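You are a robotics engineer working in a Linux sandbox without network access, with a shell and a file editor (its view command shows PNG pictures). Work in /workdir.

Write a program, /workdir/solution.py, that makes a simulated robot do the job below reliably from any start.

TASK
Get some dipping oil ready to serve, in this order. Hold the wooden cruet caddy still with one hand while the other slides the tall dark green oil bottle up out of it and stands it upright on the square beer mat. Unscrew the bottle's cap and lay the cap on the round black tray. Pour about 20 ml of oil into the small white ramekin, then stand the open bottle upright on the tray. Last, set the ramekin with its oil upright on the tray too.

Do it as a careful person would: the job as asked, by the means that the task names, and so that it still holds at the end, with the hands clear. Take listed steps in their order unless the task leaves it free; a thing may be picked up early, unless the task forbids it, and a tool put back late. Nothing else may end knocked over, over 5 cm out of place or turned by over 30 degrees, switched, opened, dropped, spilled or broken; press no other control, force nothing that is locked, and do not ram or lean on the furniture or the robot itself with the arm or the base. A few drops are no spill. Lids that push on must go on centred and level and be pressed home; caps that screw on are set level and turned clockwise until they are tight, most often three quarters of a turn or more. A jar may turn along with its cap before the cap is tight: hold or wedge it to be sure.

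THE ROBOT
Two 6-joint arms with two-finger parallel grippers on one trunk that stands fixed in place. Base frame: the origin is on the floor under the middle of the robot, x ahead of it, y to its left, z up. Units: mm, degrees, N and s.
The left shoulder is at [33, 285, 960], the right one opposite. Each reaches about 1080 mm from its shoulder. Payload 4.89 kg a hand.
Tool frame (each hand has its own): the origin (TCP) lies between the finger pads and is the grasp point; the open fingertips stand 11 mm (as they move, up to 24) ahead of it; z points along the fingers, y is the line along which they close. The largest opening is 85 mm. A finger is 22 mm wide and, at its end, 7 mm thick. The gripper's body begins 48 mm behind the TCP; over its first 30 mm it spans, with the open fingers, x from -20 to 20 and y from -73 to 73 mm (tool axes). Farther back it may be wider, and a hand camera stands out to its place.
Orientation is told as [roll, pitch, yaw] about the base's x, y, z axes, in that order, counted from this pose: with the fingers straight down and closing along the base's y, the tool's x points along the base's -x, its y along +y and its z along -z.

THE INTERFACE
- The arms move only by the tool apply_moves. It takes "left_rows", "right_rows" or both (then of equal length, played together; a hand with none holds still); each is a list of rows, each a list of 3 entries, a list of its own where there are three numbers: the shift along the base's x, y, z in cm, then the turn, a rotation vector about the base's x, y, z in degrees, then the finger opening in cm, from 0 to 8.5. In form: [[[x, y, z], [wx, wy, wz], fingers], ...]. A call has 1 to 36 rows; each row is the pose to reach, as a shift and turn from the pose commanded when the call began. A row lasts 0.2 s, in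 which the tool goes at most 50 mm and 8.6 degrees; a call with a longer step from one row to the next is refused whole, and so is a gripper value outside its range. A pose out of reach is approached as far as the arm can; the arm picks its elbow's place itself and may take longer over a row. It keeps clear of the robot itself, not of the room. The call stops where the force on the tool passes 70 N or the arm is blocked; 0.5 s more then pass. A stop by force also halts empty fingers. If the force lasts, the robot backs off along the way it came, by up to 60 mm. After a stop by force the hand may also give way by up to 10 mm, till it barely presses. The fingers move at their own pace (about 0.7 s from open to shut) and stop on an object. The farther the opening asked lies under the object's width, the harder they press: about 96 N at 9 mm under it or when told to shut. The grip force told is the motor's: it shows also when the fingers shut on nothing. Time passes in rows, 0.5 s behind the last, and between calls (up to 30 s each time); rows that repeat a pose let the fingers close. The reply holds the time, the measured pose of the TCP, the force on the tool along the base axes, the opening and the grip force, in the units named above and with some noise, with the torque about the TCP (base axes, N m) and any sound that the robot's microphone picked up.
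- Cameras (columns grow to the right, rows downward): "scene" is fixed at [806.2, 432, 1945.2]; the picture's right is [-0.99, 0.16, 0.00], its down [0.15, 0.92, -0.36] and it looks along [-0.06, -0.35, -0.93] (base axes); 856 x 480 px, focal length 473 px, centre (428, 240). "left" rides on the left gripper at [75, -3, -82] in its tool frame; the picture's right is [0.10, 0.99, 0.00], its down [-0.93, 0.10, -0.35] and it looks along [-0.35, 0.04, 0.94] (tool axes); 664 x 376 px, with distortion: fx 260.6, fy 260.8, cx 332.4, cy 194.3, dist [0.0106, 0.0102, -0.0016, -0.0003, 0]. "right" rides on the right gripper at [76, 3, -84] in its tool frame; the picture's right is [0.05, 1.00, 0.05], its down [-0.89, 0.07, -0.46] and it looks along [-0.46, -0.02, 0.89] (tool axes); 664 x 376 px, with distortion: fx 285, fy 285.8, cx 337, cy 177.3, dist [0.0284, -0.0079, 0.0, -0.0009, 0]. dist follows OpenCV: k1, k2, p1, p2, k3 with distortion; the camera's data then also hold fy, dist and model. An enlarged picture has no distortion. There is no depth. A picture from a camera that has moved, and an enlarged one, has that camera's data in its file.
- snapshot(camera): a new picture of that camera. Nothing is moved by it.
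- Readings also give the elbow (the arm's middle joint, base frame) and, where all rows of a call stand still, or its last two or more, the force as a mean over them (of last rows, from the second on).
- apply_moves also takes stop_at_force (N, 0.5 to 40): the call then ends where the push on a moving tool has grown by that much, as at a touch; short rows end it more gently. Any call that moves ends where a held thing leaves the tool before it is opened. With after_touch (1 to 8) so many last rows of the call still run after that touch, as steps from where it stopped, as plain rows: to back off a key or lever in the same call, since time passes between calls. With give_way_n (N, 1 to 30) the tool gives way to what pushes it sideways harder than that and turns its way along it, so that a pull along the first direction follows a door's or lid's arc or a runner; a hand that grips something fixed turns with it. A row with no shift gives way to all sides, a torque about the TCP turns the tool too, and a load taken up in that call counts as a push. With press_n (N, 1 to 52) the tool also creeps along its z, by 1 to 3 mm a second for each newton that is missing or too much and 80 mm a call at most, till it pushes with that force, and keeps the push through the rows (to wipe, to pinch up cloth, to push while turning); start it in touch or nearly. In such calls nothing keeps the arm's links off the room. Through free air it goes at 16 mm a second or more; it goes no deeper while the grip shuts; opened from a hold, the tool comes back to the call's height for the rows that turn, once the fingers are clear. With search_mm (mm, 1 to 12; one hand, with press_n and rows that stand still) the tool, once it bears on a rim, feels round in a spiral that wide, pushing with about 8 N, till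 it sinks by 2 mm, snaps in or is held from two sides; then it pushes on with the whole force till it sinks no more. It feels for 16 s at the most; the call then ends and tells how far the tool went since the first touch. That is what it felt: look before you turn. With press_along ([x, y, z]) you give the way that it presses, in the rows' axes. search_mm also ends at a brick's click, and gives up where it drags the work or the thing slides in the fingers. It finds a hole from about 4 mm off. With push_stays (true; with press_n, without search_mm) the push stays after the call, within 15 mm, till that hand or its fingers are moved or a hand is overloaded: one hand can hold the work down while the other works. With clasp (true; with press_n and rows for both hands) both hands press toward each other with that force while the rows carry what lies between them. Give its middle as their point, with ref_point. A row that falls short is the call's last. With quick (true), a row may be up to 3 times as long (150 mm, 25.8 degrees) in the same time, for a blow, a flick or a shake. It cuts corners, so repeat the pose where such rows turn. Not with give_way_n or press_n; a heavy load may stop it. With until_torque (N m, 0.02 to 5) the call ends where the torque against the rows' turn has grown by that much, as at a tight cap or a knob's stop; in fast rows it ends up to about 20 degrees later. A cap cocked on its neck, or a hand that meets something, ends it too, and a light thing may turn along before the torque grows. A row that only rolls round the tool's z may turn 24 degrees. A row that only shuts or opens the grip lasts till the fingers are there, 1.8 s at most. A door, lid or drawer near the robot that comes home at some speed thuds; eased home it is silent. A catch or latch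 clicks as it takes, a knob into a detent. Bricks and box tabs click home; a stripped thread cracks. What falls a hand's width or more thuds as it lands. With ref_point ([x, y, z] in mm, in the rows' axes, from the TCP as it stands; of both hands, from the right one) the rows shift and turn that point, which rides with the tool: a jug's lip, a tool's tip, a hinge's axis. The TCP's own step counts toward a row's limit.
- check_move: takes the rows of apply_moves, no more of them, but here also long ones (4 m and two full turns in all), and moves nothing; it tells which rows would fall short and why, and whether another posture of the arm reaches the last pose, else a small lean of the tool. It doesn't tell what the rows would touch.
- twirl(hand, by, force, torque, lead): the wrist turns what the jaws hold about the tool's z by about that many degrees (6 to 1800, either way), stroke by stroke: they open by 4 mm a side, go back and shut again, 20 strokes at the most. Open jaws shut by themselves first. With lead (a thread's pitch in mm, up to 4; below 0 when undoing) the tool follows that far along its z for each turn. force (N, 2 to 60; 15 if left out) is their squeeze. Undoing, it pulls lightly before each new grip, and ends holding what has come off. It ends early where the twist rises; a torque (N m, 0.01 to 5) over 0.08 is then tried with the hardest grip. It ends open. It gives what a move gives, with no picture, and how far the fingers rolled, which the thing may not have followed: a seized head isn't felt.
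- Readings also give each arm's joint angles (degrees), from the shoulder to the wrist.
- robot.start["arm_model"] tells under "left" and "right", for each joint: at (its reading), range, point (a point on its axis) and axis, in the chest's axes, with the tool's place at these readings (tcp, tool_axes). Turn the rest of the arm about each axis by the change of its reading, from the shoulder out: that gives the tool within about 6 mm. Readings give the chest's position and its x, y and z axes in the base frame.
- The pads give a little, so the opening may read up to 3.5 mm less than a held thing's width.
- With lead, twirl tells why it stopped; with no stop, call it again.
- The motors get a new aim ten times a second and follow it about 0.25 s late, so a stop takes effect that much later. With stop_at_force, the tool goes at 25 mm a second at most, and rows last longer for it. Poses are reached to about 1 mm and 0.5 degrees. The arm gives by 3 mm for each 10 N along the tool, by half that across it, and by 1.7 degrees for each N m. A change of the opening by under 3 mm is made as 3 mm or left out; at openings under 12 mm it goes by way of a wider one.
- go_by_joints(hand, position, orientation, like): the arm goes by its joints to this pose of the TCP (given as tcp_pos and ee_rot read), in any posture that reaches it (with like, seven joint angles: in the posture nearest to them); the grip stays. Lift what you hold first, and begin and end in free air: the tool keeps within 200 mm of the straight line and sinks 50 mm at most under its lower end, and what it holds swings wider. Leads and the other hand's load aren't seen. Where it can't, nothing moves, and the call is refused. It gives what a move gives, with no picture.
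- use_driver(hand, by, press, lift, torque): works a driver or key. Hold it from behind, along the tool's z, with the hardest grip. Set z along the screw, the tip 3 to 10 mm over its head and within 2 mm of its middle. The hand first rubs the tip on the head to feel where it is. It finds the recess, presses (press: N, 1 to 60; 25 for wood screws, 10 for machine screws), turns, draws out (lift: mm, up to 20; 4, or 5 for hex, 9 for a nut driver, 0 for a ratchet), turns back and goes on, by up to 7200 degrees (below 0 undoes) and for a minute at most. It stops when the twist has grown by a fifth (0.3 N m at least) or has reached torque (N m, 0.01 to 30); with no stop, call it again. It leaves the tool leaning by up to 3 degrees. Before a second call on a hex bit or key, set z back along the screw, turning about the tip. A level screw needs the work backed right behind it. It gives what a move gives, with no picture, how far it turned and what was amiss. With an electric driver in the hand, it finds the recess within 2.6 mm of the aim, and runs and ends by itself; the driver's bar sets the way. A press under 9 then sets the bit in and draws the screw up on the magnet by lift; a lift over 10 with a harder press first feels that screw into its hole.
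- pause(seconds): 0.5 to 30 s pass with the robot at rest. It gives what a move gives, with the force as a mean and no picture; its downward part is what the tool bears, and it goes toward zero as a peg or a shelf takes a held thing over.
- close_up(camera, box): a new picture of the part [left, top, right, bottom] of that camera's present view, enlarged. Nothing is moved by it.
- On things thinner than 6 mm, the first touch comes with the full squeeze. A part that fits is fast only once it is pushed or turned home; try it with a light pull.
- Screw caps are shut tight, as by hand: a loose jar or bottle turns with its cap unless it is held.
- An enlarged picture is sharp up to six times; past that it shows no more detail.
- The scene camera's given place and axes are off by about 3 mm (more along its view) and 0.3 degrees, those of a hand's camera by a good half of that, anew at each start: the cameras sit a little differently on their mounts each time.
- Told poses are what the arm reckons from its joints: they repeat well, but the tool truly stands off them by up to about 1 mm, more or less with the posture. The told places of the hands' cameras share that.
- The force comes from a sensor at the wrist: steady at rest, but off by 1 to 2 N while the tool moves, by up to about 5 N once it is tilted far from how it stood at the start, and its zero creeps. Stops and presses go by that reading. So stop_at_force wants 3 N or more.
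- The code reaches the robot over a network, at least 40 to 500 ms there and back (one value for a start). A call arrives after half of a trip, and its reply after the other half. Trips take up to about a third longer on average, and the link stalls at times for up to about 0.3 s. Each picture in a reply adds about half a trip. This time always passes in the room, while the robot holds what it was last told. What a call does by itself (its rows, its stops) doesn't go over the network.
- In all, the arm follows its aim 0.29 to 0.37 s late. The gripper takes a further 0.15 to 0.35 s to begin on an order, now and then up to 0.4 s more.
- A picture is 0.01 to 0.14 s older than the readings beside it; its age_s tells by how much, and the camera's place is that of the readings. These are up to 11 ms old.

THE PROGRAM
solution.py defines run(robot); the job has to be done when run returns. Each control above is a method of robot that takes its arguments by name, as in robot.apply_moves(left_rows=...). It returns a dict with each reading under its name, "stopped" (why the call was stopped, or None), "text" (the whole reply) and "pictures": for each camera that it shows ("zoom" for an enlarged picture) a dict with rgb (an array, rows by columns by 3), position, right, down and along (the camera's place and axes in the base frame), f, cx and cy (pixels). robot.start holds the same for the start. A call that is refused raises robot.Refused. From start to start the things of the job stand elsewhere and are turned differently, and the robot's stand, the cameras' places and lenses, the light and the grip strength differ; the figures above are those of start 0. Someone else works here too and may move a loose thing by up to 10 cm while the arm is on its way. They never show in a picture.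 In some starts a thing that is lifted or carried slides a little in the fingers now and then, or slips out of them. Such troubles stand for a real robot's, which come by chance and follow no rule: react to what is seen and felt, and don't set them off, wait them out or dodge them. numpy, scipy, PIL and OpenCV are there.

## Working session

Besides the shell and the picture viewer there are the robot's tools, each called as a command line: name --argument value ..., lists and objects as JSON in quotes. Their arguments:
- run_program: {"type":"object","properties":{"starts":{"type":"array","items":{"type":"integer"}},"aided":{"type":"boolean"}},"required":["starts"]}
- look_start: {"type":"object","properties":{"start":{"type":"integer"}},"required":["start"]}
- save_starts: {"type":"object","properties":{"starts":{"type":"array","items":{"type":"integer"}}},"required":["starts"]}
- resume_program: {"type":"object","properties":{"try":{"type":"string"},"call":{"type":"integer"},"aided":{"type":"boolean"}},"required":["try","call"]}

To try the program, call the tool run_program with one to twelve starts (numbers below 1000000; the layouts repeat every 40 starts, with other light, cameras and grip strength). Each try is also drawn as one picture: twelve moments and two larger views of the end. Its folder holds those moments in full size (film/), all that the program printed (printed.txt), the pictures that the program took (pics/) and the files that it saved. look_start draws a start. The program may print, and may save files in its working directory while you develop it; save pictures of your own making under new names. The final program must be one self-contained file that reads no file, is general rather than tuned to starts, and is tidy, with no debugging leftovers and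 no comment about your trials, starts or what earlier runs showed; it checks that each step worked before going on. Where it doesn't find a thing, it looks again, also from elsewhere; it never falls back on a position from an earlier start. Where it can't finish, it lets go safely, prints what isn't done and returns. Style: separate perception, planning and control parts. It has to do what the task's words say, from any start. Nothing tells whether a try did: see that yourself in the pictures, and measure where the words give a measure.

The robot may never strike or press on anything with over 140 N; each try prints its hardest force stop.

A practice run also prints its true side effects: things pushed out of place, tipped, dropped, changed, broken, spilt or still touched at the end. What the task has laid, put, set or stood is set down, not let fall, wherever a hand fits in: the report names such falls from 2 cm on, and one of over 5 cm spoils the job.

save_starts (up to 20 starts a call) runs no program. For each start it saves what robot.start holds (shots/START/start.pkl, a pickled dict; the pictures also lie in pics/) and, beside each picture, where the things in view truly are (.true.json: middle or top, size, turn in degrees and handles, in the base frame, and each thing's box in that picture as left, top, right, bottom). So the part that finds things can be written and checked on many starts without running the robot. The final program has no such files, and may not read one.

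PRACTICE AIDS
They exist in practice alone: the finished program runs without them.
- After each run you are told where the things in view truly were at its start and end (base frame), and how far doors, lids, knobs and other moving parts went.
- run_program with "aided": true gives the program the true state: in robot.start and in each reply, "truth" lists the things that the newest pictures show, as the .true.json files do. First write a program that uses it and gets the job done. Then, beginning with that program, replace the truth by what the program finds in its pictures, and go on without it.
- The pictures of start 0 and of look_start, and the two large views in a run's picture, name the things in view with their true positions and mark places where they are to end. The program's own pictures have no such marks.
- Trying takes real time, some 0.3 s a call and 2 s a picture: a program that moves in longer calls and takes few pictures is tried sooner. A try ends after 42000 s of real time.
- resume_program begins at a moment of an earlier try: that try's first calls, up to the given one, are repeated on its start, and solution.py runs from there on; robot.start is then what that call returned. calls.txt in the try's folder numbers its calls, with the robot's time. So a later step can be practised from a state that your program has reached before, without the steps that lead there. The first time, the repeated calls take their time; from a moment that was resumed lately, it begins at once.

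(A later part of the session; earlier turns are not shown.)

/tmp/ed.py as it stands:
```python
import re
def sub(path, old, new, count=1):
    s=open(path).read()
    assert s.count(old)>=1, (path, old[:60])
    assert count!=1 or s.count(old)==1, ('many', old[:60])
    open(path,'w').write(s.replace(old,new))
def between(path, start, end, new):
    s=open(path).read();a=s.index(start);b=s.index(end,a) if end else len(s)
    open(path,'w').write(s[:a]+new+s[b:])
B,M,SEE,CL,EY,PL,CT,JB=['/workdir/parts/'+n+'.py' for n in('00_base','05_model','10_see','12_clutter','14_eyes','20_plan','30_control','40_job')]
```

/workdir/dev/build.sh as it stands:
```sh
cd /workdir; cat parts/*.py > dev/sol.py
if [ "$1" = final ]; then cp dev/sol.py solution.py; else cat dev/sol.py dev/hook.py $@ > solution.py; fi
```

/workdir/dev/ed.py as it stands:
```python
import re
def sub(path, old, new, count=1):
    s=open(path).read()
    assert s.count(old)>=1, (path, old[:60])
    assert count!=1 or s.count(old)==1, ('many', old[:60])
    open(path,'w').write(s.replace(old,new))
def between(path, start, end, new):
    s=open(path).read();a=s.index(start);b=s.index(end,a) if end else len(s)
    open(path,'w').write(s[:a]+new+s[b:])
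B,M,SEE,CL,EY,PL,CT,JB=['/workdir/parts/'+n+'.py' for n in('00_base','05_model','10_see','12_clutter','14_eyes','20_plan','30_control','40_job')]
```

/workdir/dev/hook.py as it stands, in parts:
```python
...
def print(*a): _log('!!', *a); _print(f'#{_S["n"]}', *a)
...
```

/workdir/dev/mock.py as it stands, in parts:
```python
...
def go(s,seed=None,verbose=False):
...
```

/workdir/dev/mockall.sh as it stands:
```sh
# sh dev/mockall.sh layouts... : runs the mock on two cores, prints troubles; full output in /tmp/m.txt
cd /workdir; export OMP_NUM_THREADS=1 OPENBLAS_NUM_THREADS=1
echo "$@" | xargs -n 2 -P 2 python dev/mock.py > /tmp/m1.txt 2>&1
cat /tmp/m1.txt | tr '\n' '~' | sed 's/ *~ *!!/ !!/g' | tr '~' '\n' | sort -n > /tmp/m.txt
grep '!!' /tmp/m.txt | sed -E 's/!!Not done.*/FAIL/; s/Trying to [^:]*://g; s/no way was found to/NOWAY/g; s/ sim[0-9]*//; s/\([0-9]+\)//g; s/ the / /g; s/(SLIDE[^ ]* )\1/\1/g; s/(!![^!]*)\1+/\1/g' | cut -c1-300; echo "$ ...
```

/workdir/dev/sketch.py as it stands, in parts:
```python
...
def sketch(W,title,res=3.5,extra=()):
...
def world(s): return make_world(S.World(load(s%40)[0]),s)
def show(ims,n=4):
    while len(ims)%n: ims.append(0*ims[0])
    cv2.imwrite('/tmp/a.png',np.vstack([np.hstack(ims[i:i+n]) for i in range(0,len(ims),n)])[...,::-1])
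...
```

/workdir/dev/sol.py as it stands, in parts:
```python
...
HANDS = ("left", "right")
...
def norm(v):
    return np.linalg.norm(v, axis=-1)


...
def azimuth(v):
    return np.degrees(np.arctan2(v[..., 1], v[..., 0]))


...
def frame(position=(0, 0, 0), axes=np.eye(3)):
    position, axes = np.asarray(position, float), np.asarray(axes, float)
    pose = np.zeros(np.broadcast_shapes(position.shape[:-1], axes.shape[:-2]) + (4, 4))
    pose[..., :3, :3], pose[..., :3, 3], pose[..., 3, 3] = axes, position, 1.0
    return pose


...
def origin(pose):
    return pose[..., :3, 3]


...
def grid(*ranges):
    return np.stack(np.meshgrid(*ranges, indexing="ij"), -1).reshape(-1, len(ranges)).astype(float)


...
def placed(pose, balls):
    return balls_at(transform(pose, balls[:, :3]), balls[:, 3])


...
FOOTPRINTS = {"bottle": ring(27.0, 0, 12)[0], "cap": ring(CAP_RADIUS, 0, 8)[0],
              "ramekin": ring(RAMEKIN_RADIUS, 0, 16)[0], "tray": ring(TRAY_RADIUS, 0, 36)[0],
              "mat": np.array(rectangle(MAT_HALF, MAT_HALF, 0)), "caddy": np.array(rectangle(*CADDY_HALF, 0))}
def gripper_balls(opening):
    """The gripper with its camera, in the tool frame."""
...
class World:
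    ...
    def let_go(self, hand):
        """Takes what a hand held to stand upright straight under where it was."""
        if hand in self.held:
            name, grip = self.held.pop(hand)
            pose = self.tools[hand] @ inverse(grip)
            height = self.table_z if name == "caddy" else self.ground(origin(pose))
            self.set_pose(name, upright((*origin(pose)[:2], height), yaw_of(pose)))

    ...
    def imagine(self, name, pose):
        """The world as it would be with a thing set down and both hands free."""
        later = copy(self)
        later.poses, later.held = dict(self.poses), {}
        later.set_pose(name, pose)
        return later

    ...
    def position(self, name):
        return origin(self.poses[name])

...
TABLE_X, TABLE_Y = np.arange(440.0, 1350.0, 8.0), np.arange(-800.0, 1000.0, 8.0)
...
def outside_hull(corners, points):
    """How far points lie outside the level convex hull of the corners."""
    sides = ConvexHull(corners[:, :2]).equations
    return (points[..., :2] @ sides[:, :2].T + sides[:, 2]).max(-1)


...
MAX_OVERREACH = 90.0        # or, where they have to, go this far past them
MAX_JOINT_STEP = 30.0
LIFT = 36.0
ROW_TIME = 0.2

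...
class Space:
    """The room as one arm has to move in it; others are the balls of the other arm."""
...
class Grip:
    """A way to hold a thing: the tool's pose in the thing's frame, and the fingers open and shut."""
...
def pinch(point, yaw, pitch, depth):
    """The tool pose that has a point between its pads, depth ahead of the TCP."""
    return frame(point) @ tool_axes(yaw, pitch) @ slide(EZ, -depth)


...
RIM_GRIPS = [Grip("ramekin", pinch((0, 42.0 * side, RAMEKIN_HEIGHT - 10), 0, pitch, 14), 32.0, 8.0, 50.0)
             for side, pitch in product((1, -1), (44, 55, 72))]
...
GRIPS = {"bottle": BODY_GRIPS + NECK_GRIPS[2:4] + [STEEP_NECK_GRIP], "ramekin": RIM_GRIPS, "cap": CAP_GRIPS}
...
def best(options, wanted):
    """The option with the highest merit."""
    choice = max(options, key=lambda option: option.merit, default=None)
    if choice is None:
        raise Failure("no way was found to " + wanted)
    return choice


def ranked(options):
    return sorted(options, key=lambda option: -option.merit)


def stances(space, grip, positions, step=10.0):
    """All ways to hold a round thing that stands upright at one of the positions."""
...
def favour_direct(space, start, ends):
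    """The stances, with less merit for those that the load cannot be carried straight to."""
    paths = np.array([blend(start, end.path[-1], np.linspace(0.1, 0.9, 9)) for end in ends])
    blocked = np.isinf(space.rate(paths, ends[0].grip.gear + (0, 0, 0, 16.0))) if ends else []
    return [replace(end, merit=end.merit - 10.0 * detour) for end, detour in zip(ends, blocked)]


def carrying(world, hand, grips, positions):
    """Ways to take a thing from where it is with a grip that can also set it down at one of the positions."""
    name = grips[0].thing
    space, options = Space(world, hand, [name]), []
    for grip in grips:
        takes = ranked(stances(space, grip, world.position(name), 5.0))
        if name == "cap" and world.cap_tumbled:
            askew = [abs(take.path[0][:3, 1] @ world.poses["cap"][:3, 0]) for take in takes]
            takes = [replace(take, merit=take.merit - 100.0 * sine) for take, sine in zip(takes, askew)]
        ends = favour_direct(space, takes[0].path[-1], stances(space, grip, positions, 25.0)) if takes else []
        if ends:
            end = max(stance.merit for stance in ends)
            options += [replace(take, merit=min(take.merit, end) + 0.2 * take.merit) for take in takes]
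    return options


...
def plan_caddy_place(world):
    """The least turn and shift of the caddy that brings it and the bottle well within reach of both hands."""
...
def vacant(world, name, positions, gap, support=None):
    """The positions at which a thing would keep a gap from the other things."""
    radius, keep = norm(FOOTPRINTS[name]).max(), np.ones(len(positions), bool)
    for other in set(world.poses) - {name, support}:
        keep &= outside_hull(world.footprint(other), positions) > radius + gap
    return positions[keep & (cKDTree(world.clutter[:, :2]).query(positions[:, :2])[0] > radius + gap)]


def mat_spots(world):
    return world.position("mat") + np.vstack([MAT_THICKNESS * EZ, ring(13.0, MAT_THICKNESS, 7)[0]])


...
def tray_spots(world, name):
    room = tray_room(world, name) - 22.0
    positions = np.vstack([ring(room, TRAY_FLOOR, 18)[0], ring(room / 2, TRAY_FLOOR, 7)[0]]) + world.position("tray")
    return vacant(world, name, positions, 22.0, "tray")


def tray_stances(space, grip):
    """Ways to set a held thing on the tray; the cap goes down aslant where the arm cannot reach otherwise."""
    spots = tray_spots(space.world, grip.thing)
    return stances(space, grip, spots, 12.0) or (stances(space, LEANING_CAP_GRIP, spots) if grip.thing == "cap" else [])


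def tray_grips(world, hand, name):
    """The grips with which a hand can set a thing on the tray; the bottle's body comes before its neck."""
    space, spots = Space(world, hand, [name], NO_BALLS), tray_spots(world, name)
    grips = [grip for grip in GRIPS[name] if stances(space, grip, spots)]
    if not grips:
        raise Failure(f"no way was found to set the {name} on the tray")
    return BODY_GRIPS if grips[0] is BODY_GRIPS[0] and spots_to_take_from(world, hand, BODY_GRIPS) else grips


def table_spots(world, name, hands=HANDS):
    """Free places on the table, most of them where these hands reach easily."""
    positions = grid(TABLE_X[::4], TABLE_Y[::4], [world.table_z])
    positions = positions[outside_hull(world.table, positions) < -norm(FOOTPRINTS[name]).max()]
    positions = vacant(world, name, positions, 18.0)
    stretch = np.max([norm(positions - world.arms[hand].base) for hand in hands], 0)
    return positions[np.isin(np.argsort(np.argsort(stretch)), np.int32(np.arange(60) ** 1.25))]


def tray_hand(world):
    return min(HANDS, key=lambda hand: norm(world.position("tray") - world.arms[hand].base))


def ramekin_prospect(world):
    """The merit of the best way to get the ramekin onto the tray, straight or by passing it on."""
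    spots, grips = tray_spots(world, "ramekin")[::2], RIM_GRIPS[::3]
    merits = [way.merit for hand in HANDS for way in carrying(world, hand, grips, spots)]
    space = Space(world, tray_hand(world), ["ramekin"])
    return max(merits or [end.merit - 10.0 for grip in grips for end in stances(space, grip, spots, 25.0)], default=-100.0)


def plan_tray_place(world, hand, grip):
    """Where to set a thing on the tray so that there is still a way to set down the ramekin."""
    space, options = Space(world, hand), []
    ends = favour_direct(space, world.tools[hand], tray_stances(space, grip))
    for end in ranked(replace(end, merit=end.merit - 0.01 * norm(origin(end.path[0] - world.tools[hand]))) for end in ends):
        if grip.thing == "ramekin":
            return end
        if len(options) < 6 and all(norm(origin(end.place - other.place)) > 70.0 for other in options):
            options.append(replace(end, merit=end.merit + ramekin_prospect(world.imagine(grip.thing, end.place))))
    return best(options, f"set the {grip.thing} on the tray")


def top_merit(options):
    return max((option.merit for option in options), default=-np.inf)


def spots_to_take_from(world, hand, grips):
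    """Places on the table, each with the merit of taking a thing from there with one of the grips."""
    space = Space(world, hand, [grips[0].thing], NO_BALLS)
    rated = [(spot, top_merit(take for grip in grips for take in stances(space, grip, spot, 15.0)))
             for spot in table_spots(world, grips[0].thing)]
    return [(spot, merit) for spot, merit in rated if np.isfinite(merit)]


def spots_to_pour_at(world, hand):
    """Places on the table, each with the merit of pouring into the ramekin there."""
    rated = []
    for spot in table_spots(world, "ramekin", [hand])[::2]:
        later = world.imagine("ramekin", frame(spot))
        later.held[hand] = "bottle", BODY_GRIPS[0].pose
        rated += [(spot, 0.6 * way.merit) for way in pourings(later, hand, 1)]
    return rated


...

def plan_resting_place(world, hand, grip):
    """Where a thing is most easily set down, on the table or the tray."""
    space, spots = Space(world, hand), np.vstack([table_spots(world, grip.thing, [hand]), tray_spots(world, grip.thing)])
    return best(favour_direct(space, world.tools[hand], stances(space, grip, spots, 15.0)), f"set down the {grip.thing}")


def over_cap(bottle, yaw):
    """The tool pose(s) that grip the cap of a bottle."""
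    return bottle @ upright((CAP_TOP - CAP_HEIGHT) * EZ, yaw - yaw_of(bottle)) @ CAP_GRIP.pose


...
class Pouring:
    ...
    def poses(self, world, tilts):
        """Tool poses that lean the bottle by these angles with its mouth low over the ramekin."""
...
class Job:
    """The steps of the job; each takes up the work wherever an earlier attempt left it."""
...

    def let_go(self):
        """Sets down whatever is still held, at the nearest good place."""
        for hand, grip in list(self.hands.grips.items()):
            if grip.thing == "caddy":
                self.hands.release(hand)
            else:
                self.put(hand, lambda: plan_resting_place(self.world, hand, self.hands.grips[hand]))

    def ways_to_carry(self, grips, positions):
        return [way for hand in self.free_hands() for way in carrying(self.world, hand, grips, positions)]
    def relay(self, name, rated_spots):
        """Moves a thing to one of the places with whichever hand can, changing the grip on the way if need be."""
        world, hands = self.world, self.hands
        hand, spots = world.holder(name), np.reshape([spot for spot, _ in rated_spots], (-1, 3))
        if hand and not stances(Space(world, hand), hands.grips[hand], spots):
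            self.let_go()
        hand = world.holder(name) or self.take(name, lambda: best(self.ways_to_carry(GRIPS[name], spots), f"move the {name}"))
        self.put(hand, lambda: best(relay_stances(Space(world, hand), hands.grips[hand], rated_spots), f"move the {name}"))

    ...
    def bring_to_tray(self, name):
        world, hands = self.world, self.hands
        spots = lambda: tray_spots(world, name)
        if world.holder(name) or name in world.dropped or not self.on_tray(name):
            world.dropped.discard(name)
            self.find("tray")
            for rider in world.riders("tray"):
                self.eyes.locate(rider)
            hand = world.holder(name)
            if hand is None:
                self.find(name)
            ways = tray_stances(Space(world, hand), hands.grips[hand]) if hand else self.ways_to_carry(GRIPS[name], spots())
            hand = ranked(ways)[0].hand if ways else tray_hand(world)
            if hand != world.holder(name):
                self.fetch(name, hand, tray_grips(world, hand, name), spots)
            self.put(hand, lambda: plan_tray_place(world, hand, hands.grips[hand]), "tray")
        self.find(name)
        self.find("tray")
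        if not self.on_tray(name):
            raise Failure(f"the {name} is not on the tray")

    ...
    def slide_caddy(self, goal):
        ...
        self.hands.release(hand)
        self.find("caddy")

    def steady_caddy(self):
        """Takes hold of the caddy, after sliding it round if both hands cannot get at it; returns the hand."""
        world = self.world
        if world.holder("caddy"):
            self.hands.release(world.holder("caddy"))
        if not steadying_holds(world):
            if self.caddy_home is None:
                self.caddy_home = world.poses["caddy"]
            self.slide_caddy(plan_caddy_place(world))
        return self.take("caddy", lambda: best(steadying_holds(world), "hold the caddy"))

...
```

```bash
cd /workdir && sh dev/mockall.sh 24 24 9 9 >/dev/null; cat /tmp/m.txt | uniq | cut -c1-400; cat > dev/t25.py <<'E'
import sys;sys.path.insert(0,'/workdir/dev')
from sketch import *
W=world(9);W.poses['bottle']=S.frame(S.mat_spots(W)[0])
print(W.position('ramekin'))
sp=S.Space(W,'left',['ramekin'])
for g in S.RIM_GRIPS: print([(round(t.merit),round(float(S.azimuth(t.path[0][:3,2])))) for t in S.stances(sp,g,W.position('ramekin'),5.)])
for p in (40,36,32):
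  for side in(1,-1):
    g=S.Grip("ramekin", S.pinch((0, 42.0 * side, S.RAMEKIN_HEIGHT - 10), 0, p, 14), 32.0, 8.0, 50.0)
    print(p,[(round(t.merit),round(float(S.azimuth(t.path[0][:3,2])))) for t in S.stances(sp,g,W.position('ramekin'),5.)], (S.placed(g.pose,S.gripper_balls(8.))@(0,0,1,-1)).min())
r=S.spots_to_pour_at(W,'left');print([(p[:2],round(m)) for p,m in r])
print(W.arms['left'].limits)
E
python dev/t25.py
```

```text
 9 cpu21 sim168 R+cad(22) m46 lean0 L+bot(60) L-(35) L+bot(32) R-(49) L-(37) !!Trying to pour the oil: no way was found to move the ramekin L+bot(37) L-(53) !!Trying to pour the oil: no way was found to move the ramekin L+bot(54) L-(53) !!Trying to pour the oil: no way was found to move the ramekin !!Not done: pour the oil; stand the bottle on the tray; set the ramekin on the tray
24 cpu26 sim282 SLIDE(0,30) L+cad(48) R+cad(10) m46 lean0 L+bot(60) L-(46) SLIDE(0,-30) SLIDE(0,-30) L+cad(31) L+bot(43) R-(22) watch(585,41,111) L-(38) R+bot(47) HIGH189b R-(46) !!Trying to set the ramekin on the tray: no way was found to move the ramekin !!Trying to set the ramekin on the tray: no way was found to move the ramekin !!Trying to set the ramekin on the tray: no way was found to move
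24 cpu27 sim282 SLIDE(0,30) L+cad(48) R+cad(10) m46 lean0 L+bot(60) L-(46) SLIDE(0,-30) SLIDE(0,-30) L+cad(31) L+bot(43) R-(22) watch(585,41,111) L-(38) R+bot(47) HIGH189b R-(46) !!Trying to set the ramekin on the tray: no way was found to move the ramekin !!Trying to set the ramekin on the tray: no way was found to move the ramekin !!Trying to set the ramekin on the tray: no way was found to move
[1118.  301.  747.]
[(32, -15), (36, -10), (37, -5), (30, 0)]
[]
[]
[(32, -50), (36, -45), (38, -40), (39, -35), (39, -30), (34, -25)]
[]
[]
40 [(31, -20), (36, -15), (38, -10), (28, -5)] 21.392565660762145
40 [(35, -50), (38, -45), (39, -40), (39, -35), (37, -30)] 21.392565660762145
36 [(30, -20), (34, -15), (34, -10)] 12.49255471801132
36 [(28, -55), (33, -50), (35, -45), (35, -40), (36, -35), (31, -30)] 12.49255471801132
32 [] 2.8110137092920127
32 [] 2.8110137092920127
[(array([632., 160.]), 49), (array([664., 192.]), 50), (array([664., 480.]), 46), (array([696., 128.]), 43), (array([792., 480.]), 45), (array([824., 480.]), 45), (array([856., 416.]), 50), (array([920., 416.]), 49), (array([952., 352.]), 48), (array([984., 320.]), 47), (array([984., 480.]), 41), (array([1016.,  288.]), 47), (array([1016.,  448.]), 47), (array([1048.,  448.]), 45), (array([1080.,  480.]), 40)]
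[[-166.  166.]
 [ -91.  108.]
 [  10.  160.]
 [ -62.  269.]
 [  12.  146.]
 [-171.  171.]]
```

```bash
cd /workdir && cat > dev/t26.py <<'E'
import sys;sys.path.insert(0,'/workdir/dev')
from sketch import *
import mock
S.ATTEMPTS=1
f=S.Job.relay;ims=[]
def relay(self,name,rated):
    W=self.world;print(name,[(p[:2],round(m)) for p,m in rated],W.position('bottle'),W.held.keys(),W.dead_ends)
    for h in S.HANDS:
        sp=S.Space(W,h,[name]);print(h,[len(S.stances(sp,g,W.position(name),5.)) for g in S.GRIPS[name]],[len(S.stances(sp,g,np.reshape([p for p,_ in rated],(-1,3)),25.)) for g in S.GRIPS[name]])
    ims.append(sketch(W,name,2.5,extra=[(S.table_spots(W,name),(255,0,0)),(np.reshape([p for p,_ in rated],(-1,3)),(255,255,255))]))
    return f(self,name,rated)
S.Job.relay=relay
for s in sys.argv[1:]: go(int(s))
show(ims,3)
E
python dev/t26.py 9 24 | cut -c1-300
```

```text
ramekin [(array([632., 128.]), 46), (array([632., 192.]), 49), (array([664., 192.]), 50), (array([696., 128.]), 43), (array([792., 352.]), 50), (array([792., 416.]), 50), (array([856., 416.]), 50), (array([888., 384.]), 49), (array([920., 480.]), 44), (array([952., 480.]), 43), (array([984., 320.]),
left [0, 0, 0, 0, 0, 0] [34, 34, 43, 27, 32, 34]
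right [0, 0, 0, 0, 0, 0] [2, 0, 0, 0, 0, 0]
 9 cpu11 sim127 R+cad(22) m46 lean0 L+bot(60) L-(35) L+bot(32) R-(49) L-(37) 
     !!Trying to pour the oil: no way was found to move the ramekin 
     !!Not done: pour the oil; stand the bottle on the tray; set the ramekin on the tray
bottle [(array([664., 128.]), 33), (array([664., 224.]), 48), (array([696., 128.]), 37), (array([696., 160.]), 41), (array([696., 224.]), 48), (array([696., 256.]), 46), (array([696., 416.]), 42), (array([ 728., -256.]), 46), (array([ 728., -224.]), 48), (array([ 760., -256.]), 48), (array([760.,  3
left [22, 21, 24, 33] [56, 64, 71, 104]
right [0, 0, 0, 0] [2, 31, 43, 85]
ramekin [(array([ 792., -256.]), 43), (array([ 792., -224.]), 44), (array([ 824., -288.]), 40)] [ 963. -172.  752.] dict_keys([]) []
left [28, 28, 36, 25, 26, 36] [0, 0, 0, 0, 0, 0]
right [0, 0, 0, 0, 0, 0] [0, 1, 6, 2, 3, 8]
24 cpu26 sim282 SLIDE(0,30) L+cad(48) R+cad(10) m46 lean0 L+bot(60) L-(46) SLIDE(0,-30) SLIDE(0,-30) L+cad(31) L+bot(43) R-(22) watch(585,41,111) L-(38) R+bot(47) HIGH189b R-(46) 
     !!Trying to set the ramekin on the tray: no way was found to move the ramekin 
     !!Not done: set the ramekin on the tray
```

View /tmp/a.png

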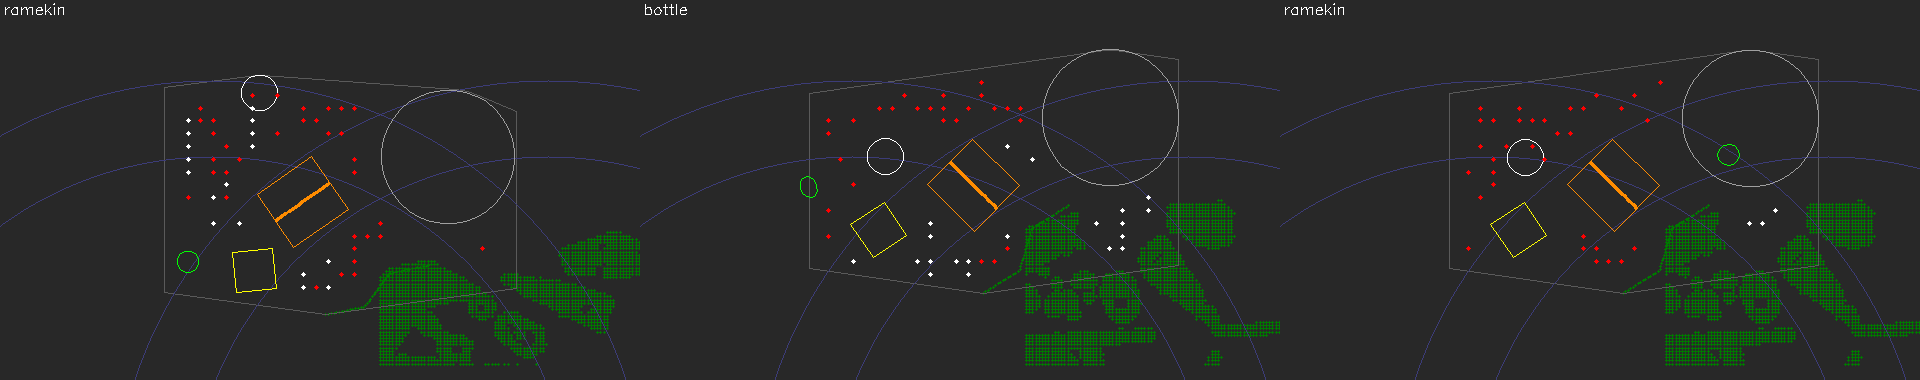

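```bash
cd /workdir && cat > dev/t25.py <<'E'
import sys;sys.path.insert(0,'/workdir/dev')
from sketch import *
W=world(24)
for b in ((963,-172),(1050,-320),(1100,-225)):
    W.poses['bottle']=S.frame((*b,752))
    sp=S.Space(W,'right',['ramekin'])
    print('tray',[len(S.stances(sp,g,S.tray_spots(W,'ramekin'))) for g in S.RIM_GRIPS])
for p in S.grid([664,696,728],[128,160,192,224,256,288,320],[W.table_z]):
    print(p[:2],round(S.outside_hull(W.table,p)),len(S.vacant(W,'ramekin',p[None],18.)),[len(S.stances(sp,g,p,5.)) for g in S.RIM_GRIPS])
E
python dev/t25.py
```

```text
tray [0, 9, 36, 0, 1, 43]
tray [3, 18, 56, 0, 0, 45]
tray [3, 20, 84, 0, 4, 81]
[664. 128.] -42 0 [3, 1, 2, 0, 0, 0]
[664. 160.] -37 1 [4, 3, 5, 5, 4, 1]
[664. 192.] -33 1 [10, 3, 4, 9, 5, 1]
[664. 224.] -28 1 [10, 7, 0, 10, 7, 0]
[664. 256.] -24 1 [10, 9, 0, 9, 12, 0]
[664. 288.] -19 1 [10, 7, 0, 10, 8, 0]
[664. 320.] -15 0 [10, 6, 1, 10, 7, 1]
[696. 128.] -73 1 [1, 0, 0, 0, 0, 0]
[696. 160.] -69 1 [1, 0, 0, 2, 0, 0]
[696. 192.] -64 1 [1, 0, 0, 3, 1, 0]
[696. 224.] -60 1 [5, 0, 0, 8, 0, 0]
[696. 256.] -56 1 [6, 2, 0, 9, 1, 0]
[696. 288.] -51 0 [6, 3, 0, 6, 2, 0]
[696. 320.] -47 0 [5, 3, 0, 6, 4, 0]
[728. 128.] -105 0 [0, 0, 0, 0, 0, 0]
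[728. 160.] -101 1 [0, 0, 0, 0, 0, 0]
[728. 192.] -96 1 [0, 0, 0, 0, 0, 0]
[728. 224.] -92 0 [1, 0, 0, 0, 0, 0]
[728. 256.] -87 0 [2, 0, 0, 2, 0, 0]
[728. 288.] -83 0 [2, 0, 0, 2, 0, 0]
[728. 320.] -78 0 [1, 0, 0, 4, 1, 0]
```

```bash
cd /workdir && python - <<'E'
import sys;sys.path.insert(0,'dev')
from ed import *
between(PL,'def table_spots(','def tray_hand(','''def table_spots(world, name, hands, count):
    """Up to so many free places on the table that these hands may reach, most of them near."""
    positions = grid(TABLE_X[::3], TABLE_Y[::3], [world.table_z])
    positions = positions[outside_hull(world.table, positions) < -norm(FOOTPRINTS[name]).max()]
    positions = vacant(world, name, positions, 14.0)
    stretch = np.max([norm((positions - world.arms[hand].base)[:, :2]) for hand in hands], 0)
    picked = np.int32(np.linspace(0.0, 1.0, count, endpoint=False) ** 1.25 * np.sum(stretch < MAX_STRETCH))
    return positions[np.isin(np.argsort(np.argsort(stretch)), picked)]


''')
sub(PL,'MAX_JOINT_STEP = 30.0\n','MAX_JOINT_STEP = 30.0\nMAX_STRETCH = 1060.0        # from the foot of an arm to a thing on the table\n')
sub(PL,'table_spots(world, grips[0].thing)]','table_spots(world, grips[0].thing, HANDS, 150)]')
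sub(PL,'table_spots(world, "ramekin", [hand])[::2]','table_spots(world, "ramekin", [hand], 30)')
between(PL,'def plan_tray_place(','def top_merit(','''def plan_place(world, hand, ends, prospect, wanted):
    """Chooses among ways to set down a hand's load, also by the prospect of the world that each would leave."""
    here, options = world.tools[hand], []
    ends = favour_direct(Space(world, hand), here, ends)
    for end in ranked(replace(end, merit=end.merit - 0.01 * norm(origin(end.path[0] - here))) for end in ends):
        if prospect is None:
            return end
        if len(options) < 6 and all(norm(origin(end.place - other.place)) > 70.0 for other in options):
            options.append(replace(end, merit=end.merit + prospect(world.imagine(end.grip.thing, end.place))))
    return best(options, wanted)


def plan_tray_place(world, hand, grip):
    """Where to set a thing on the tray so that there is still a way to set down the ramekin."""
    prospect = None if grip.thing == "ramekin" else ramekin_prospect
    return plan_place(world, hand, tray_stances(Space(world, hand), grip), prospect, f"set the {grip.thing} on the tray")


''')
between(PL,'def plan_resting_place(','def over_cap(','''def plan_resting_place(world, hand, grip, prospect):
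    """Where a thing is easily set down, on the table or the tray."""
    spots = np.vstack([table_spots(world, grip.thing, [hand], 80), tray_spots(world, grip.thing)])
    return plan_place(world, hand, stances(Space(world, hand), grip, spots, 15.0), prospect, f"set down the {grip.thing}")


''')
sub(PL,'def ramekin_prospect(','''def ramekin_access(world):
    """The merit of the best way to take up the ramekin."""
    return top_merit(take for hand, grip in product(HANDS, RIM_GRIPS)
                     for take in stances(Space(world, hand, ["ramekin"]), grip, world.position("ramekin")))


def ramekin_prospect(''')
sub(JB,'def let_go(self):\n        """Sets down whatever','def let_go(self, prospect=None):\n        """Sets down whatever')
sub(JB,'self.hands.grips[hand]))\n\n    def ways','self.hands.grips[hand], prospect))\n\n    def ways')
sub(JB,'''            self.let_go()
            self.relay("ramekin"''','''            self.let_go(ramekin_access)
            self.relay("ramekin"''')
E
sh dev/build.sh; sh dev/mockall.sh 24 0 9 1 >/dev/null; cat /tmp/m.txt | uniq | cut -c1-400
```

```text
 0 cpu16 sim244 L+cad(48) m41 lean0 R+bot(24) R-(51) R+bot(40) L-(56) watch(246,41,149) R-(47) L+ram(56) HIGH79r L-(48)
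 1 cpu11 sim250 L+cad(49) m40 lean0 R+bot(31) R-(49) R+bot(28) L-(56) watch(336,41,-148) R-(46) L+ram(45) L-(48)
 9 cpu21 sim292 R+cad(22) m46 lean0 L+bot(60) L-(35) L+bot(32) R-(49) L-(25) L+ram(15) L-(48) L+bot(24) watch(445,41,131) L-(28) R+bot(18) HIGH242b R-(13) !!Trying to set the ramekin on the tray: no way was found to set the ramekin on the tray !!Trying to set the ramekin on the tray: no way was found to set the ramekin on the tray !!Trying to set the ramekin on the tray: no way was found to set th
24 cpu38 sim343 SLIDE(0,30) L+cad(48) R+cad(10) m46 lean0 L+bot(60) L-(46) SLIDE(0,-30) SLIDE(0,-30) L+cad(31) L+bot(43) R-(22) watch(585,41,111) L-(36) R+bot(51) HIGH226b R-(46) L+ram(46) L-(61) R+ram(54) HIGH205r R-(27)
```

```bash
cd /workdir && cat > dev/t26.py <<'E'
import sys;sys.path.insert(0,'/workdir/dev')
from sketch import *
S.ATTEMPTS=1
f=S.ramekin_prospect;ims=[]
def rp(W):
    r=f(W);print('prospect',W.position('bottle'),W.position('cap'),round(r));return r
S.ramekin_prospect=rp
for s in sys.argv[1:]:
    go(int(s));W=JOB[0].world
    for h in S.HANDS: print(h,[len(S.stances(S.Space(W,h,['ramekin']),g,S.tray_spots(W,'ramekin'))) for g in S.RIM_GRIPS])
    ims.append(sketch(W,s,2.5,extra=[(S.tray_spots(W,'ramekin'),(255,0,0)),([W.position('cap')],(255,255,255))]))
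show(ims,3)
E
python dev/t26.py 9 | cut -c1-300
```

```text
prospect [664.  64. 777.] [ 847. -194.  752.] 31
prospect [664.  64. 777.] [ 886. -262.  752.] 31
prospect [664.  64. 777.] [886. -86. 752.] 31
prospect [664.  64. 777.] [ 960. -289.  752.] 31
prospect [956. -68. 752.] [ 845. -191.  752.] 21
 9 cpu21 sim292 R+cad(22) m46 lean0 L+bot(60) L-(35) L+bot(32) R-(49) L-(25) L+ram(15) L-(48) L+bot(24) watch(445,41,131) L-(28) R+bot(18) HIGH242b R-(13) 
     !!Trying to set the ramekin on the tray: no way was found to set the ramekin on the tray 
     !!Not done: set the ramekin on the tray
left [0, 0, 0, 0, 0, 0]
right [11, 68, 115, 8, 79, 123]
```

View /tmp/a.png

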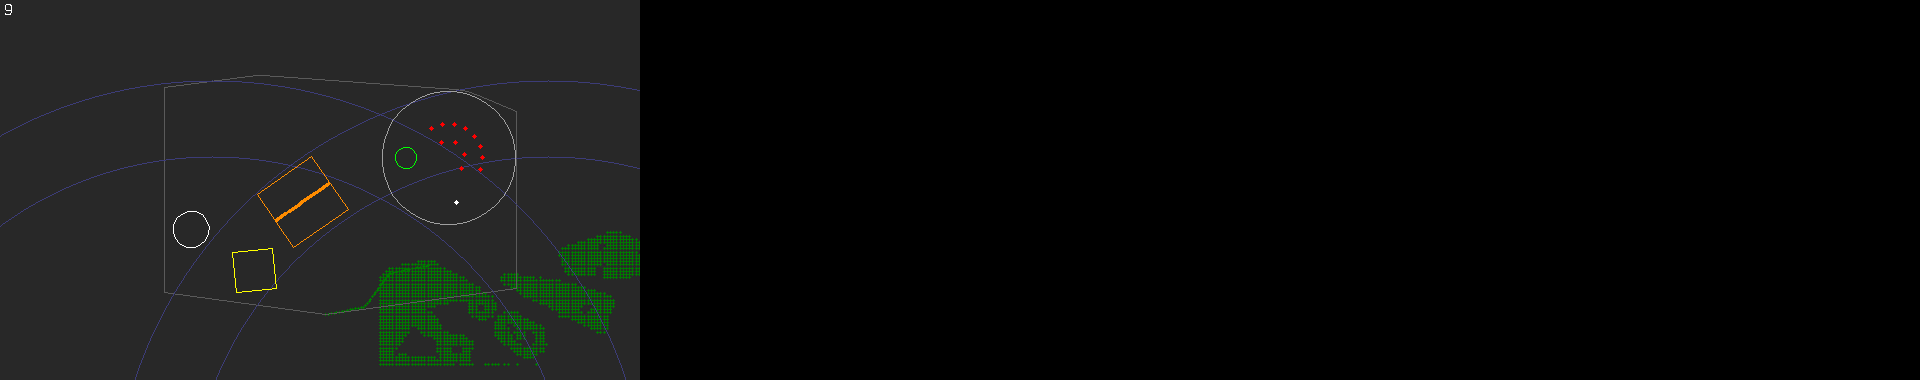

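```bash
cd /workdir && python - <<'E'
import sys;sys.path.insert(0,'dev')
from ed import *
sub(PL,'stances(space, grip, positions, 25.0)','stances(space, grip, positions, 20.0)')
sub(PL,'stances(space, grip, spots, 25.0)','stances(space, grip, spots, 20.0)')
sub(PL,'stances(space, grip, spots, 12.0)','stances(space, grip, spots)')
sub(JB,'''            hand = ranked(ways)[0].hand if ways else tray_hand(world)
''','''            hand = ranked(ways)[0].hand if ways else tray_hand(world)
            if not ways and hand in world.held:
                self.let_go()
''')
sub(JB,'''            if self.caddy_home is None:
                self.caddy_home = world.poses["caddy"]
            self.slide_caddy(plan_caddy_place(world))
''','''            goal = plan_caddy_place(world)
            if self.caddy_home is None:
                self.caddy_home = world.poses["caddy"]
            self.slide_caddy(goal)
''')
E
sh dev/build.sh; (sh dev/mockall.sh $(seq 0 39) $(seq 5000 5039) > /tmp/r1.txt; cp /tmp/m.txt /tmp/m_r1.txt; cat /tmp/r1.txt)
```

```text
Still running in the background as job /tmp/bash_jobs.1000/7f2d455ddf9b (pid 9975).
```

run_program --starts '[129,104,156,130,142]' --aided true

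```text
start 129: the program ran to its end; ended at 473 s after 262 calls; force stops 0; side effects: none; picture: runs/026_start129/film.png
truly, at the start (base frame, mm): cruet caddy middle [846.0, 193.0, 940.0], turned 35.0 degrees; tall oil bottle middle [815.0, 160.0, 911.0], turned 119.0 degrees; beer mat middle [674.0, 312.0, 748.0], turned -174.0 degrees; round tray middle [961.0, -175.0, 759.0], turned 3.0 degrees; ramekin middle [1118.0, 301.0, 770.0], turned 22.0 degrees; menu left panel middle [576.0, 87.0, 893.0], turned to 41.0 degrees (shut 172.0, open 0.0); folding drinks menu middle [629.0, 6.0, 893.0], turned -36.0 degrees; menu right panel middle [680.0, -75.0, 893.0], turned to 43.0 degrees (shut 172.0, open 0.0)
truly, at the end (base frame, mm): cruet caddy middle [845.0, 194.0, 940.0], turned 34.0 degrees; tall oil bottle middle [1010.0, -77.0, 907.0], turned 105.0 degrees; beer mat middle [674.0, 312.0, 748.0], turned -174.0 degrees; round tray middle [961.0, -175.0, 759.0], turned 3.0 degrees; ramekin middle [929.0, -144.0, 774.0], turned 5.0 degrees; menu right panel middle [680.0, -75.0, 893.0], turned to 43.0 degrees (shut 172.0, open 0.0); folding drinks menu middle [629.0, 6.0, 893.0], turned -36.0 degrees
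truly, parts that move: menu left panel turns from 172 (shut) to 0 (open) degrees: 41 at the start, 41 to 41 on the way, 41 at the end; menu right panel turns from 172 (shut) to 0 (open) degrees: 43 at the start, 43 to 43 on the way, 43 at the end
#228 MOVED tall oil bottle [1003.  -75.  925.] by [ 10.  -3. -17.] tilt 1
#262 Done, with about 20 ml of oil in the ramekin.

start 104: the program ran to its end; ended at 580 s after 297 calls; force stops 0; side effects: none; picture: runs/026_start104/film.png
truly, at the start (base frame, mm): cruet caddy middle [889.0, 116.0, 939.0], turned -45.0 degrees; tall oil bottle middle [854.0, 132.0, 911.0], turned 105.0 degrees; beer mat middle [773.0, 353.0, 748.0], turned 34.0 degrees; round tray middle [1053.0, -225.0, 758.0], turned 36.0 degrees; ramekin middle [958.0, 338.0, 770.0], turned 9.0 degrees
truly, at the end (base frame, mm): cruet caddy middle [892.0, 118.0, 939.0], turned -44.0 degrees; tall oil bottle middle [961.0, -173.0, 907.0], turned 176.0 degrees; beer mat middle [773.0, 353.0, 748.0], turned 34.0 degrees; round tray middle [1053.0, -225.0, 758.0], turned 36.0 degrees; ramekin middle [1021.0, -305.0, 774.0], turned -63.0 degrees
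truly, parts that move: menu left panel turns from 172 (shut) to 0 (open) degrees: 41 at the start, 41 to 41 on the way, 41 at the end; menu right panel turns from 172 (shut) to 0 (open) degrees: 43 at the start, 43 to 43 on the way, 43 at the end
#27 MOVED tall oil bottle [854. 132. 911.] by [ -3. -19.   0.] tilt 0
#27 MOVED pepper shaker [946. 117. 799.] by [-8. 26.  0.] tilt 0
#27 MOVED salt shaker [889.  60. 799.] by [28.  6.  0.] tilt 0
#27 MOVED lid [ 854.  132. 1060.] by [ -3. -19.   0.] tilt 0
#67 MOVED pepper shaker [939. 145. 799.] by [ 10. -25.   0.] tilt 0
#67 MOVED salt shaker [919.  68. 799.] by [-26.  -6.   0.] tilt 0
#297 Done, with about 21 ml of oil in the ramekin.

start 156: the program ran to its end; ended at 494 s after 336 calls; force stops 0; side effects: none; picture: runs/026_start156/film.png
truly, at the start (base frame, mm): cruet caddy middle [901.0, 187.0, 942.0], turned -99.0 degrees; tall oil bottle middle [899.0, 226.0, 913.0], turned 33.0 degrees; beer mat middle [1053.0, 49.0, 750.0], turned -8.0 degrees; round tray middle [764.0, 597.0, 762.0], turned -98.0 degrees; ramekin middle [626.0, 74.0, 772.0], turned 60.0 degrees
truly, at the end (base frame, mm): cruet caddy middle [901.0, 189.0, 942.0], turned -99.0 degrees; tall oil bottle middle [867.0, 540.0, 910.0], turned 36.0 degrees; beer mat middle [1053.0, 49.0, 750.0], turned -8.0 degrees; round tray middle [764.0, 597.0, 762.0], turned -98.0 degrees; ramekin middle [704.0, 522.0, 776.0], turned 115.0 degrees
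truly, parts that move: menu left panel turns from 172 (shut) to 0 (open) degrees: 41 at the start, 41 to 41 on the way, 41 at the end; menu right panel turns from 172 (shut) to 0 (open) degrees: 43 at the start, 43 to 43 on the way, 43 at the end
#336 Done, with about 19 ml of oil in the ramekin.

start 130: the program ran to its end; ended at 120 s after 68 calls; force stops 2, the hardest at 90 N; side effects: oil cruet is still touched; picture: runs/026_start130/film.png
truly, at the start (base frame, mm): cruet caddy middle [983.0, 5.0, 933.0], turned 91.0 degrees; tall oil bottle middle [986.0, -39.0, 904.0], turned -92.0 degrees; beer mat middle [1027.0, -164.0, 741.0], turned -68.0 degrees; round tray middle [829.0, 255.0, 751.0], turned 74.0 degrees; ramekin middle [653.0, -340.0, 763.0], turned -87.0 degrees
truly, at the end (base frame, mm): cruet caddy middle [976.0, 17.0, 933.0], turned 83.0 degrees; tall oil bottle middle [702.0, -5.0, 895.0], turned -135.0 degrees; beer mat middle [1026.0, -163.0, 741.0], turned -68.0 degrees; round tray middle [829.0, 255.0, 751.0], turned 74.0 degrees; ramekin middle [653.0, -340.0, 763.0], turned -87.0 degrees; lid middle [664.0, -25.0, 1038.0], turned -135.0 degrees; pepper shaker middle [941.0, 61.0, 792.0], turned 59.0 degrees; salt shaker middle [1020.0, 52.0, 792.0], turned 59.0 degrees
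truly, parts that move: menu left panel turns from 172 (shut) to 0 (open) degrees: 41 at the start, 41 to 41 on the way, 41 at the end; menu right panel turns from 172 (shut) to 0 (open) degrees: 43 at the start, 43 to 43 on the way, 43 at the end
#59 slid [  0.7 -37.8  -0.2] 44
#61 Trying to unscrew the cap: the right hand did not arrive (stopped in row 6 (right hand): the held thing left the tool; the commanded pose is now the measured one)
#62 MOVED cruet caddy [984.   7. 933.] by [-8. 10.  0.] tilt 0
#62 MOVED pepper shaker [944.  47. 792.] by [-3. 14.  0.] tilt 0
#62 Trying to unscrew the cap: the right hand did not arrive (it fell short)
#63 Trying to unscrew the cap: the right hand did not arrive (stopped in row 4 (right hand): the force on the tool passed its limit at 90 N (the readings are from after the stop); the commanded pose is now the measured one)
#64 Trying to unscrew the cap: the right hand did not arrive (it fell short)
#65 Trying to let go: the right hand did not arrive (it fell short)
#66 Trying to let go: the right hand did not arrive (stopped in row 4 (right hand): the force on the tool passed its limit at 72 N (the readings are from after the stop); the commanded pose is now the measured one)
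#67 Trying to let go: the right hand did not arrive (it fell short)
#68 Trying to let go: the right hand did not arrive (it fell short)
#68 Not done: unscrew the cap; lay the cap on the tray; pour the oil; stand the bottle on the tray; set the ramekin on the tray

start 142: the program ran to its end; ended at 511 s after 289 calls; force stops 0; side effects: none; picture: runs/026_start142/film.png
truly, at the start (base frame, mm): cruet caddy middle [926.0, 371.0, 938.0], turned 38.0 degrees; tall oil bottle middle [901.0, 344.0, 909.0], turned 2.0 degrees; beer mat middle [842.0, 132.0, 746.0], turned -76.0 degrees; round tray middle [666.0, 760.0, 758.0], turned -16.0 degrees; ramekin middle [647.0, 305.0, 768.0], turned 104.0 degrees
truly, at the end (base frame, mm): cruet caddy middle [924.0, 371.0, 938.0], turned 40.0 degrees; tall oil bottle middle [766.0, 701.0, 906.0], turned 135.0 degrees; beer mat middle [842.0, 132.0, 746.0], turned -76.0 degrees; round tray middle [666.0, 760.0, 758.0], turned -16.0 degrees; ramekin middle [620.0, 756.0, 772.0], turned 150.0 degrees
truly, parts that move: menu left panel turns from 172 (shut) to 0 (open) degrees: 41 at the start, 41 to 41 on the way, 41 at the end; menu right panel turns from 172 (shut) to 0 (open) degrees: 43 at the start, 43 to 43 on the way, 43 at the end
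#39 MOVED tall oil bottle [902. 343. 909.] by [-60. -41.   0.] tilt 0
#39 MOVED pepper shaker [934. 425. 797.] by [-38. -53.   0.] tilt 0
#39 MOVED salt shaker [983. 362. 797.] by [-57. -64.   0.] tilt 0
#39 MOVED lid [ 902.  343. 1058.] by [-60. -41.   0.] tilt 0
#82 MOVED pepper shaker [896. 373. 797.] by [33. 55.  0.] tilt 0
#82 MOVED salt shaker [926. 299. 797.] by [55. 67.  0.] tilt 0
#289 Done, with about 20 ml of oil in the ramekin.
```

```bash
cd /workdir; cat /tmp/r1.txt; sed -n '/== unscrew/,$p' runs/026_start130/log.txt | cut -c1-260
```

```text
 9 cpu46 R+cad m46 lean0 L+bot L- L+bot R- L- L+ram L- L+bot watch(445,41,131) !! left hand finds no clear way HIGH117b L- L+ram !! left hand finds no clear way HIGH77r L-
5000 cpu186 !! NOWAY hold caddy and draw out bottle FAIL
5001 cpu43 R+cad m37 lean18 L+bot L- L+bot HIGH209b R- L- !! left hand finds no clear way L+bot L- !! left hand finds no clear way FAIL
5002 cpu88 SLIDE(0,75) L+cad R+cad m37 lean18 L+bot L- SLIDE(1,-75) L+cad L+bot R- L- !! NOWAY move ramekin L+bot L- L+ram HIGH115r L- L+bot watch(336,41,129) L- R+bot R- L+ram L- R+ram R-
5003 cpu21 R+cad m35 lean18 L+bot L- L+bot R- L- !! NOWAY move ramekin L+bot L- !! NOWAY move ramekin FAIL
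5005 cpu8 !! NOWAY hold caddy and draw out bottle FAIL
5015 cpu50 R+cad m37 lean0 L+bot L- L+bot R- watch(745,40,116) L- R+bot HIGH239b R- !! NOWAY move ramekin L+ram L- R+ram HIGH83r R-
5032 cpu34 R+cad m28 lean13 L+bot L- L+bot HIGH116b R- watch(746,40,101) !! left hand finds no clear way L- R+bot HIGH130b R- !! NOWAY move ramekin FAIL
8 troubled, 5 failed of 80
== unscrew the cap
49 83.6 l travel 15 [ 499.   321.4 1220.4] F [0.4 0.3 0.1] M [-0.05, 0.03, -0.07] w 33.7   
50 85.3 l set_fingers 2 [ 499.6  321.7 1220.2] F [0.2 0.2 0. ] M [-0.04, 0.0, -0.04] w 85.1   
51 87.2 r travel 6 [ 962.2 -182.8  895.3] F [-0.5 -1.4 -0.2] M [-0.03, 0.01, 0.26] w 46.5   
52 89.0 r set_fingers 2 [ 962.1 -182.8  895.2] F [-0.5 -1.4 -0.2] M [-0.03, 0.01, 0.26] w 85.1   
  see bottle r#53:0.96/0.67 l#54:0.99/0.91 2 [1028.8 -158.6  742.4] err [4.8 3.4 0.9] sd [2.4 1.7 2.4]
55 93.4 r reach_in 16 [1026.7 -160.1  864.8] F [-0.7 -1.3 -0.3] M [-0.04, -0.03, 0.23] w 85.1   
56 95.9 r set_fingers 2 [1026.9 -160.2  864.8] F [-0.1 -1.8  2. ] M [-0.01, 0.0, 0.27] w 52.8   
57 97.4 r lift 4 [1025.7 -159.6  900.9] F [-0.7 -0.9  0.2] M [-0.13, -0.02, 0.21] w 52.5   bottle off [ 5.7  0.4 38.1] tilt 0.2/0
  slide r l#58 r#59 [  0.7 -37.8  -0.2] 44.22 SLID
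!! slid [  0.7 -37.8  -0.2] 44
60 100.6 r lift 4 [1025.8 -159.3  934.9] F [-0.2 -1.4 -6.7] M [0.01, -0.11, 0.26] w 52.5   bottle off [6.5 0.6 0.3] tilt 0.1/0
61 104.1 r travel 19 [ 909.6 -140.   947.8] F [ 0.9 -2.6 -0.4] M [-0.32, -0.14, 0.23] w 31.7 stopped in row 6 (right hand): the held thing left the tool; the commanded pose is now the measured one  bottle off [-0.1  3.8 50.5] tilt 2.2/18
!! Trying to unscrew the cap: the right hand did not arrive (stopped in row 6 (right hand): the held thing left the tool; the commanded pose is now the measured one)
!! MOVED cruet caddy [984.   7. 933.] by [-8. 10.  0.] tilt 0
!! MOVED pepper shaker [944.  47. 792.] by [-3. 14.  0.] tilt 0
62 107.6 r travel 12 [662.4  27.7 941.6] F [ 7.9 -8.5 22.9] M [-1.52, -3.1, -0.04] w 31.7   bottle off [-2.5  5.1 50.2] tilt 6.3/25
!! Trying to unscrew the cap: the right hand did not arrive (it fell short)
63 109.8 r travel 4 [659.8  26.8 941. ] F [-2.  -2.4  5.5] M [-0.17, -0.28, 0.19] w 32.0 stopped in row 4 (right hand): the force on the tool passed its limit at 90 N (the readings are from after the {'stops so far': '1, the hardest at 90 N'} bottle off [-3.7 
!! Trying to unscrew the cap: the right hand did not arrive (stopped in row 4 (right hand): the force on the tool passed its limit at 90 N (the readings are from after the stop); the commanded pose is now the measured one)
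64 111.6 r travel 4 [662.   27.5 942. ] F [ 4.4 -9.  25.6] M [-1.74, -2.8, -0.18] w 31.7  {'stops so far': '1, the hardest at 90 N'} bottle off [-3.9  4.8 50.5] tilt 5.6/25
!! Trying to unscrew the cap: the right hand did not arrive (it fell short)
== let go
65 114.1 r travel 5 [695.2  -3.2 948.5] F [-8.1  0.7 50.4] M [0.99, -0.11, 0.42] w 31.7  {'stops so far': '1, the hardest at 90 N'} bottle off [-4.4  3.4 50.7] tilt 6.8/17
!! Trying to let go: the right hand did not arrive (it fell short)
66 116.3 r travel 4 [697.   -6.6 947.9] F [-2.  -1.8  4.3] M [-0.22, 0.09, 0.19] w 31.7 stopped in row 4 (right hand): the force on the tool passed its limit at 72 N (the readings are from after the {'stops so far': '2, the hardest at 90 N'} bottle off [-2.4  
!! Trying to let go: the right hand did not arrive (stopped in row 4 (right hand): the force on the tool passed its limit at 72 N (the readings are from after the stop); the commanded pose is now the measured one)
67 118.2 r travel 2 [698.2  -8.2 948.4] F [-7.5 -1.2 29.3] M [0.56, 0.6, 0.47] w 31.4  {'stops so far': '2, the hardest at 90 N'} bottle off [ 0.2 -0.8 50.9] tilt 1.7/17
!! Trying to let go: the right hand did not arrive (it fell short)
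68 120.1 r travel 2 [699.2  -8.7 948.7] F [-10.8  -1.3  53.7] M [0.86, 0.72, 0.48] w 31.4  {'stops so far': '2, the hardest at 90 N'} bottle off [ 0.6 -2.1 51.2] tilt 1.3/17
!! Trying to let go: the right hand did not arrive (it fell short)
== leave the caddy in its place
== take the hands away
!! Not done: unscrew the cap; lay the cap on the tray; pour the oil; stand the bottle on the tray; set the ramekin on the tray
```

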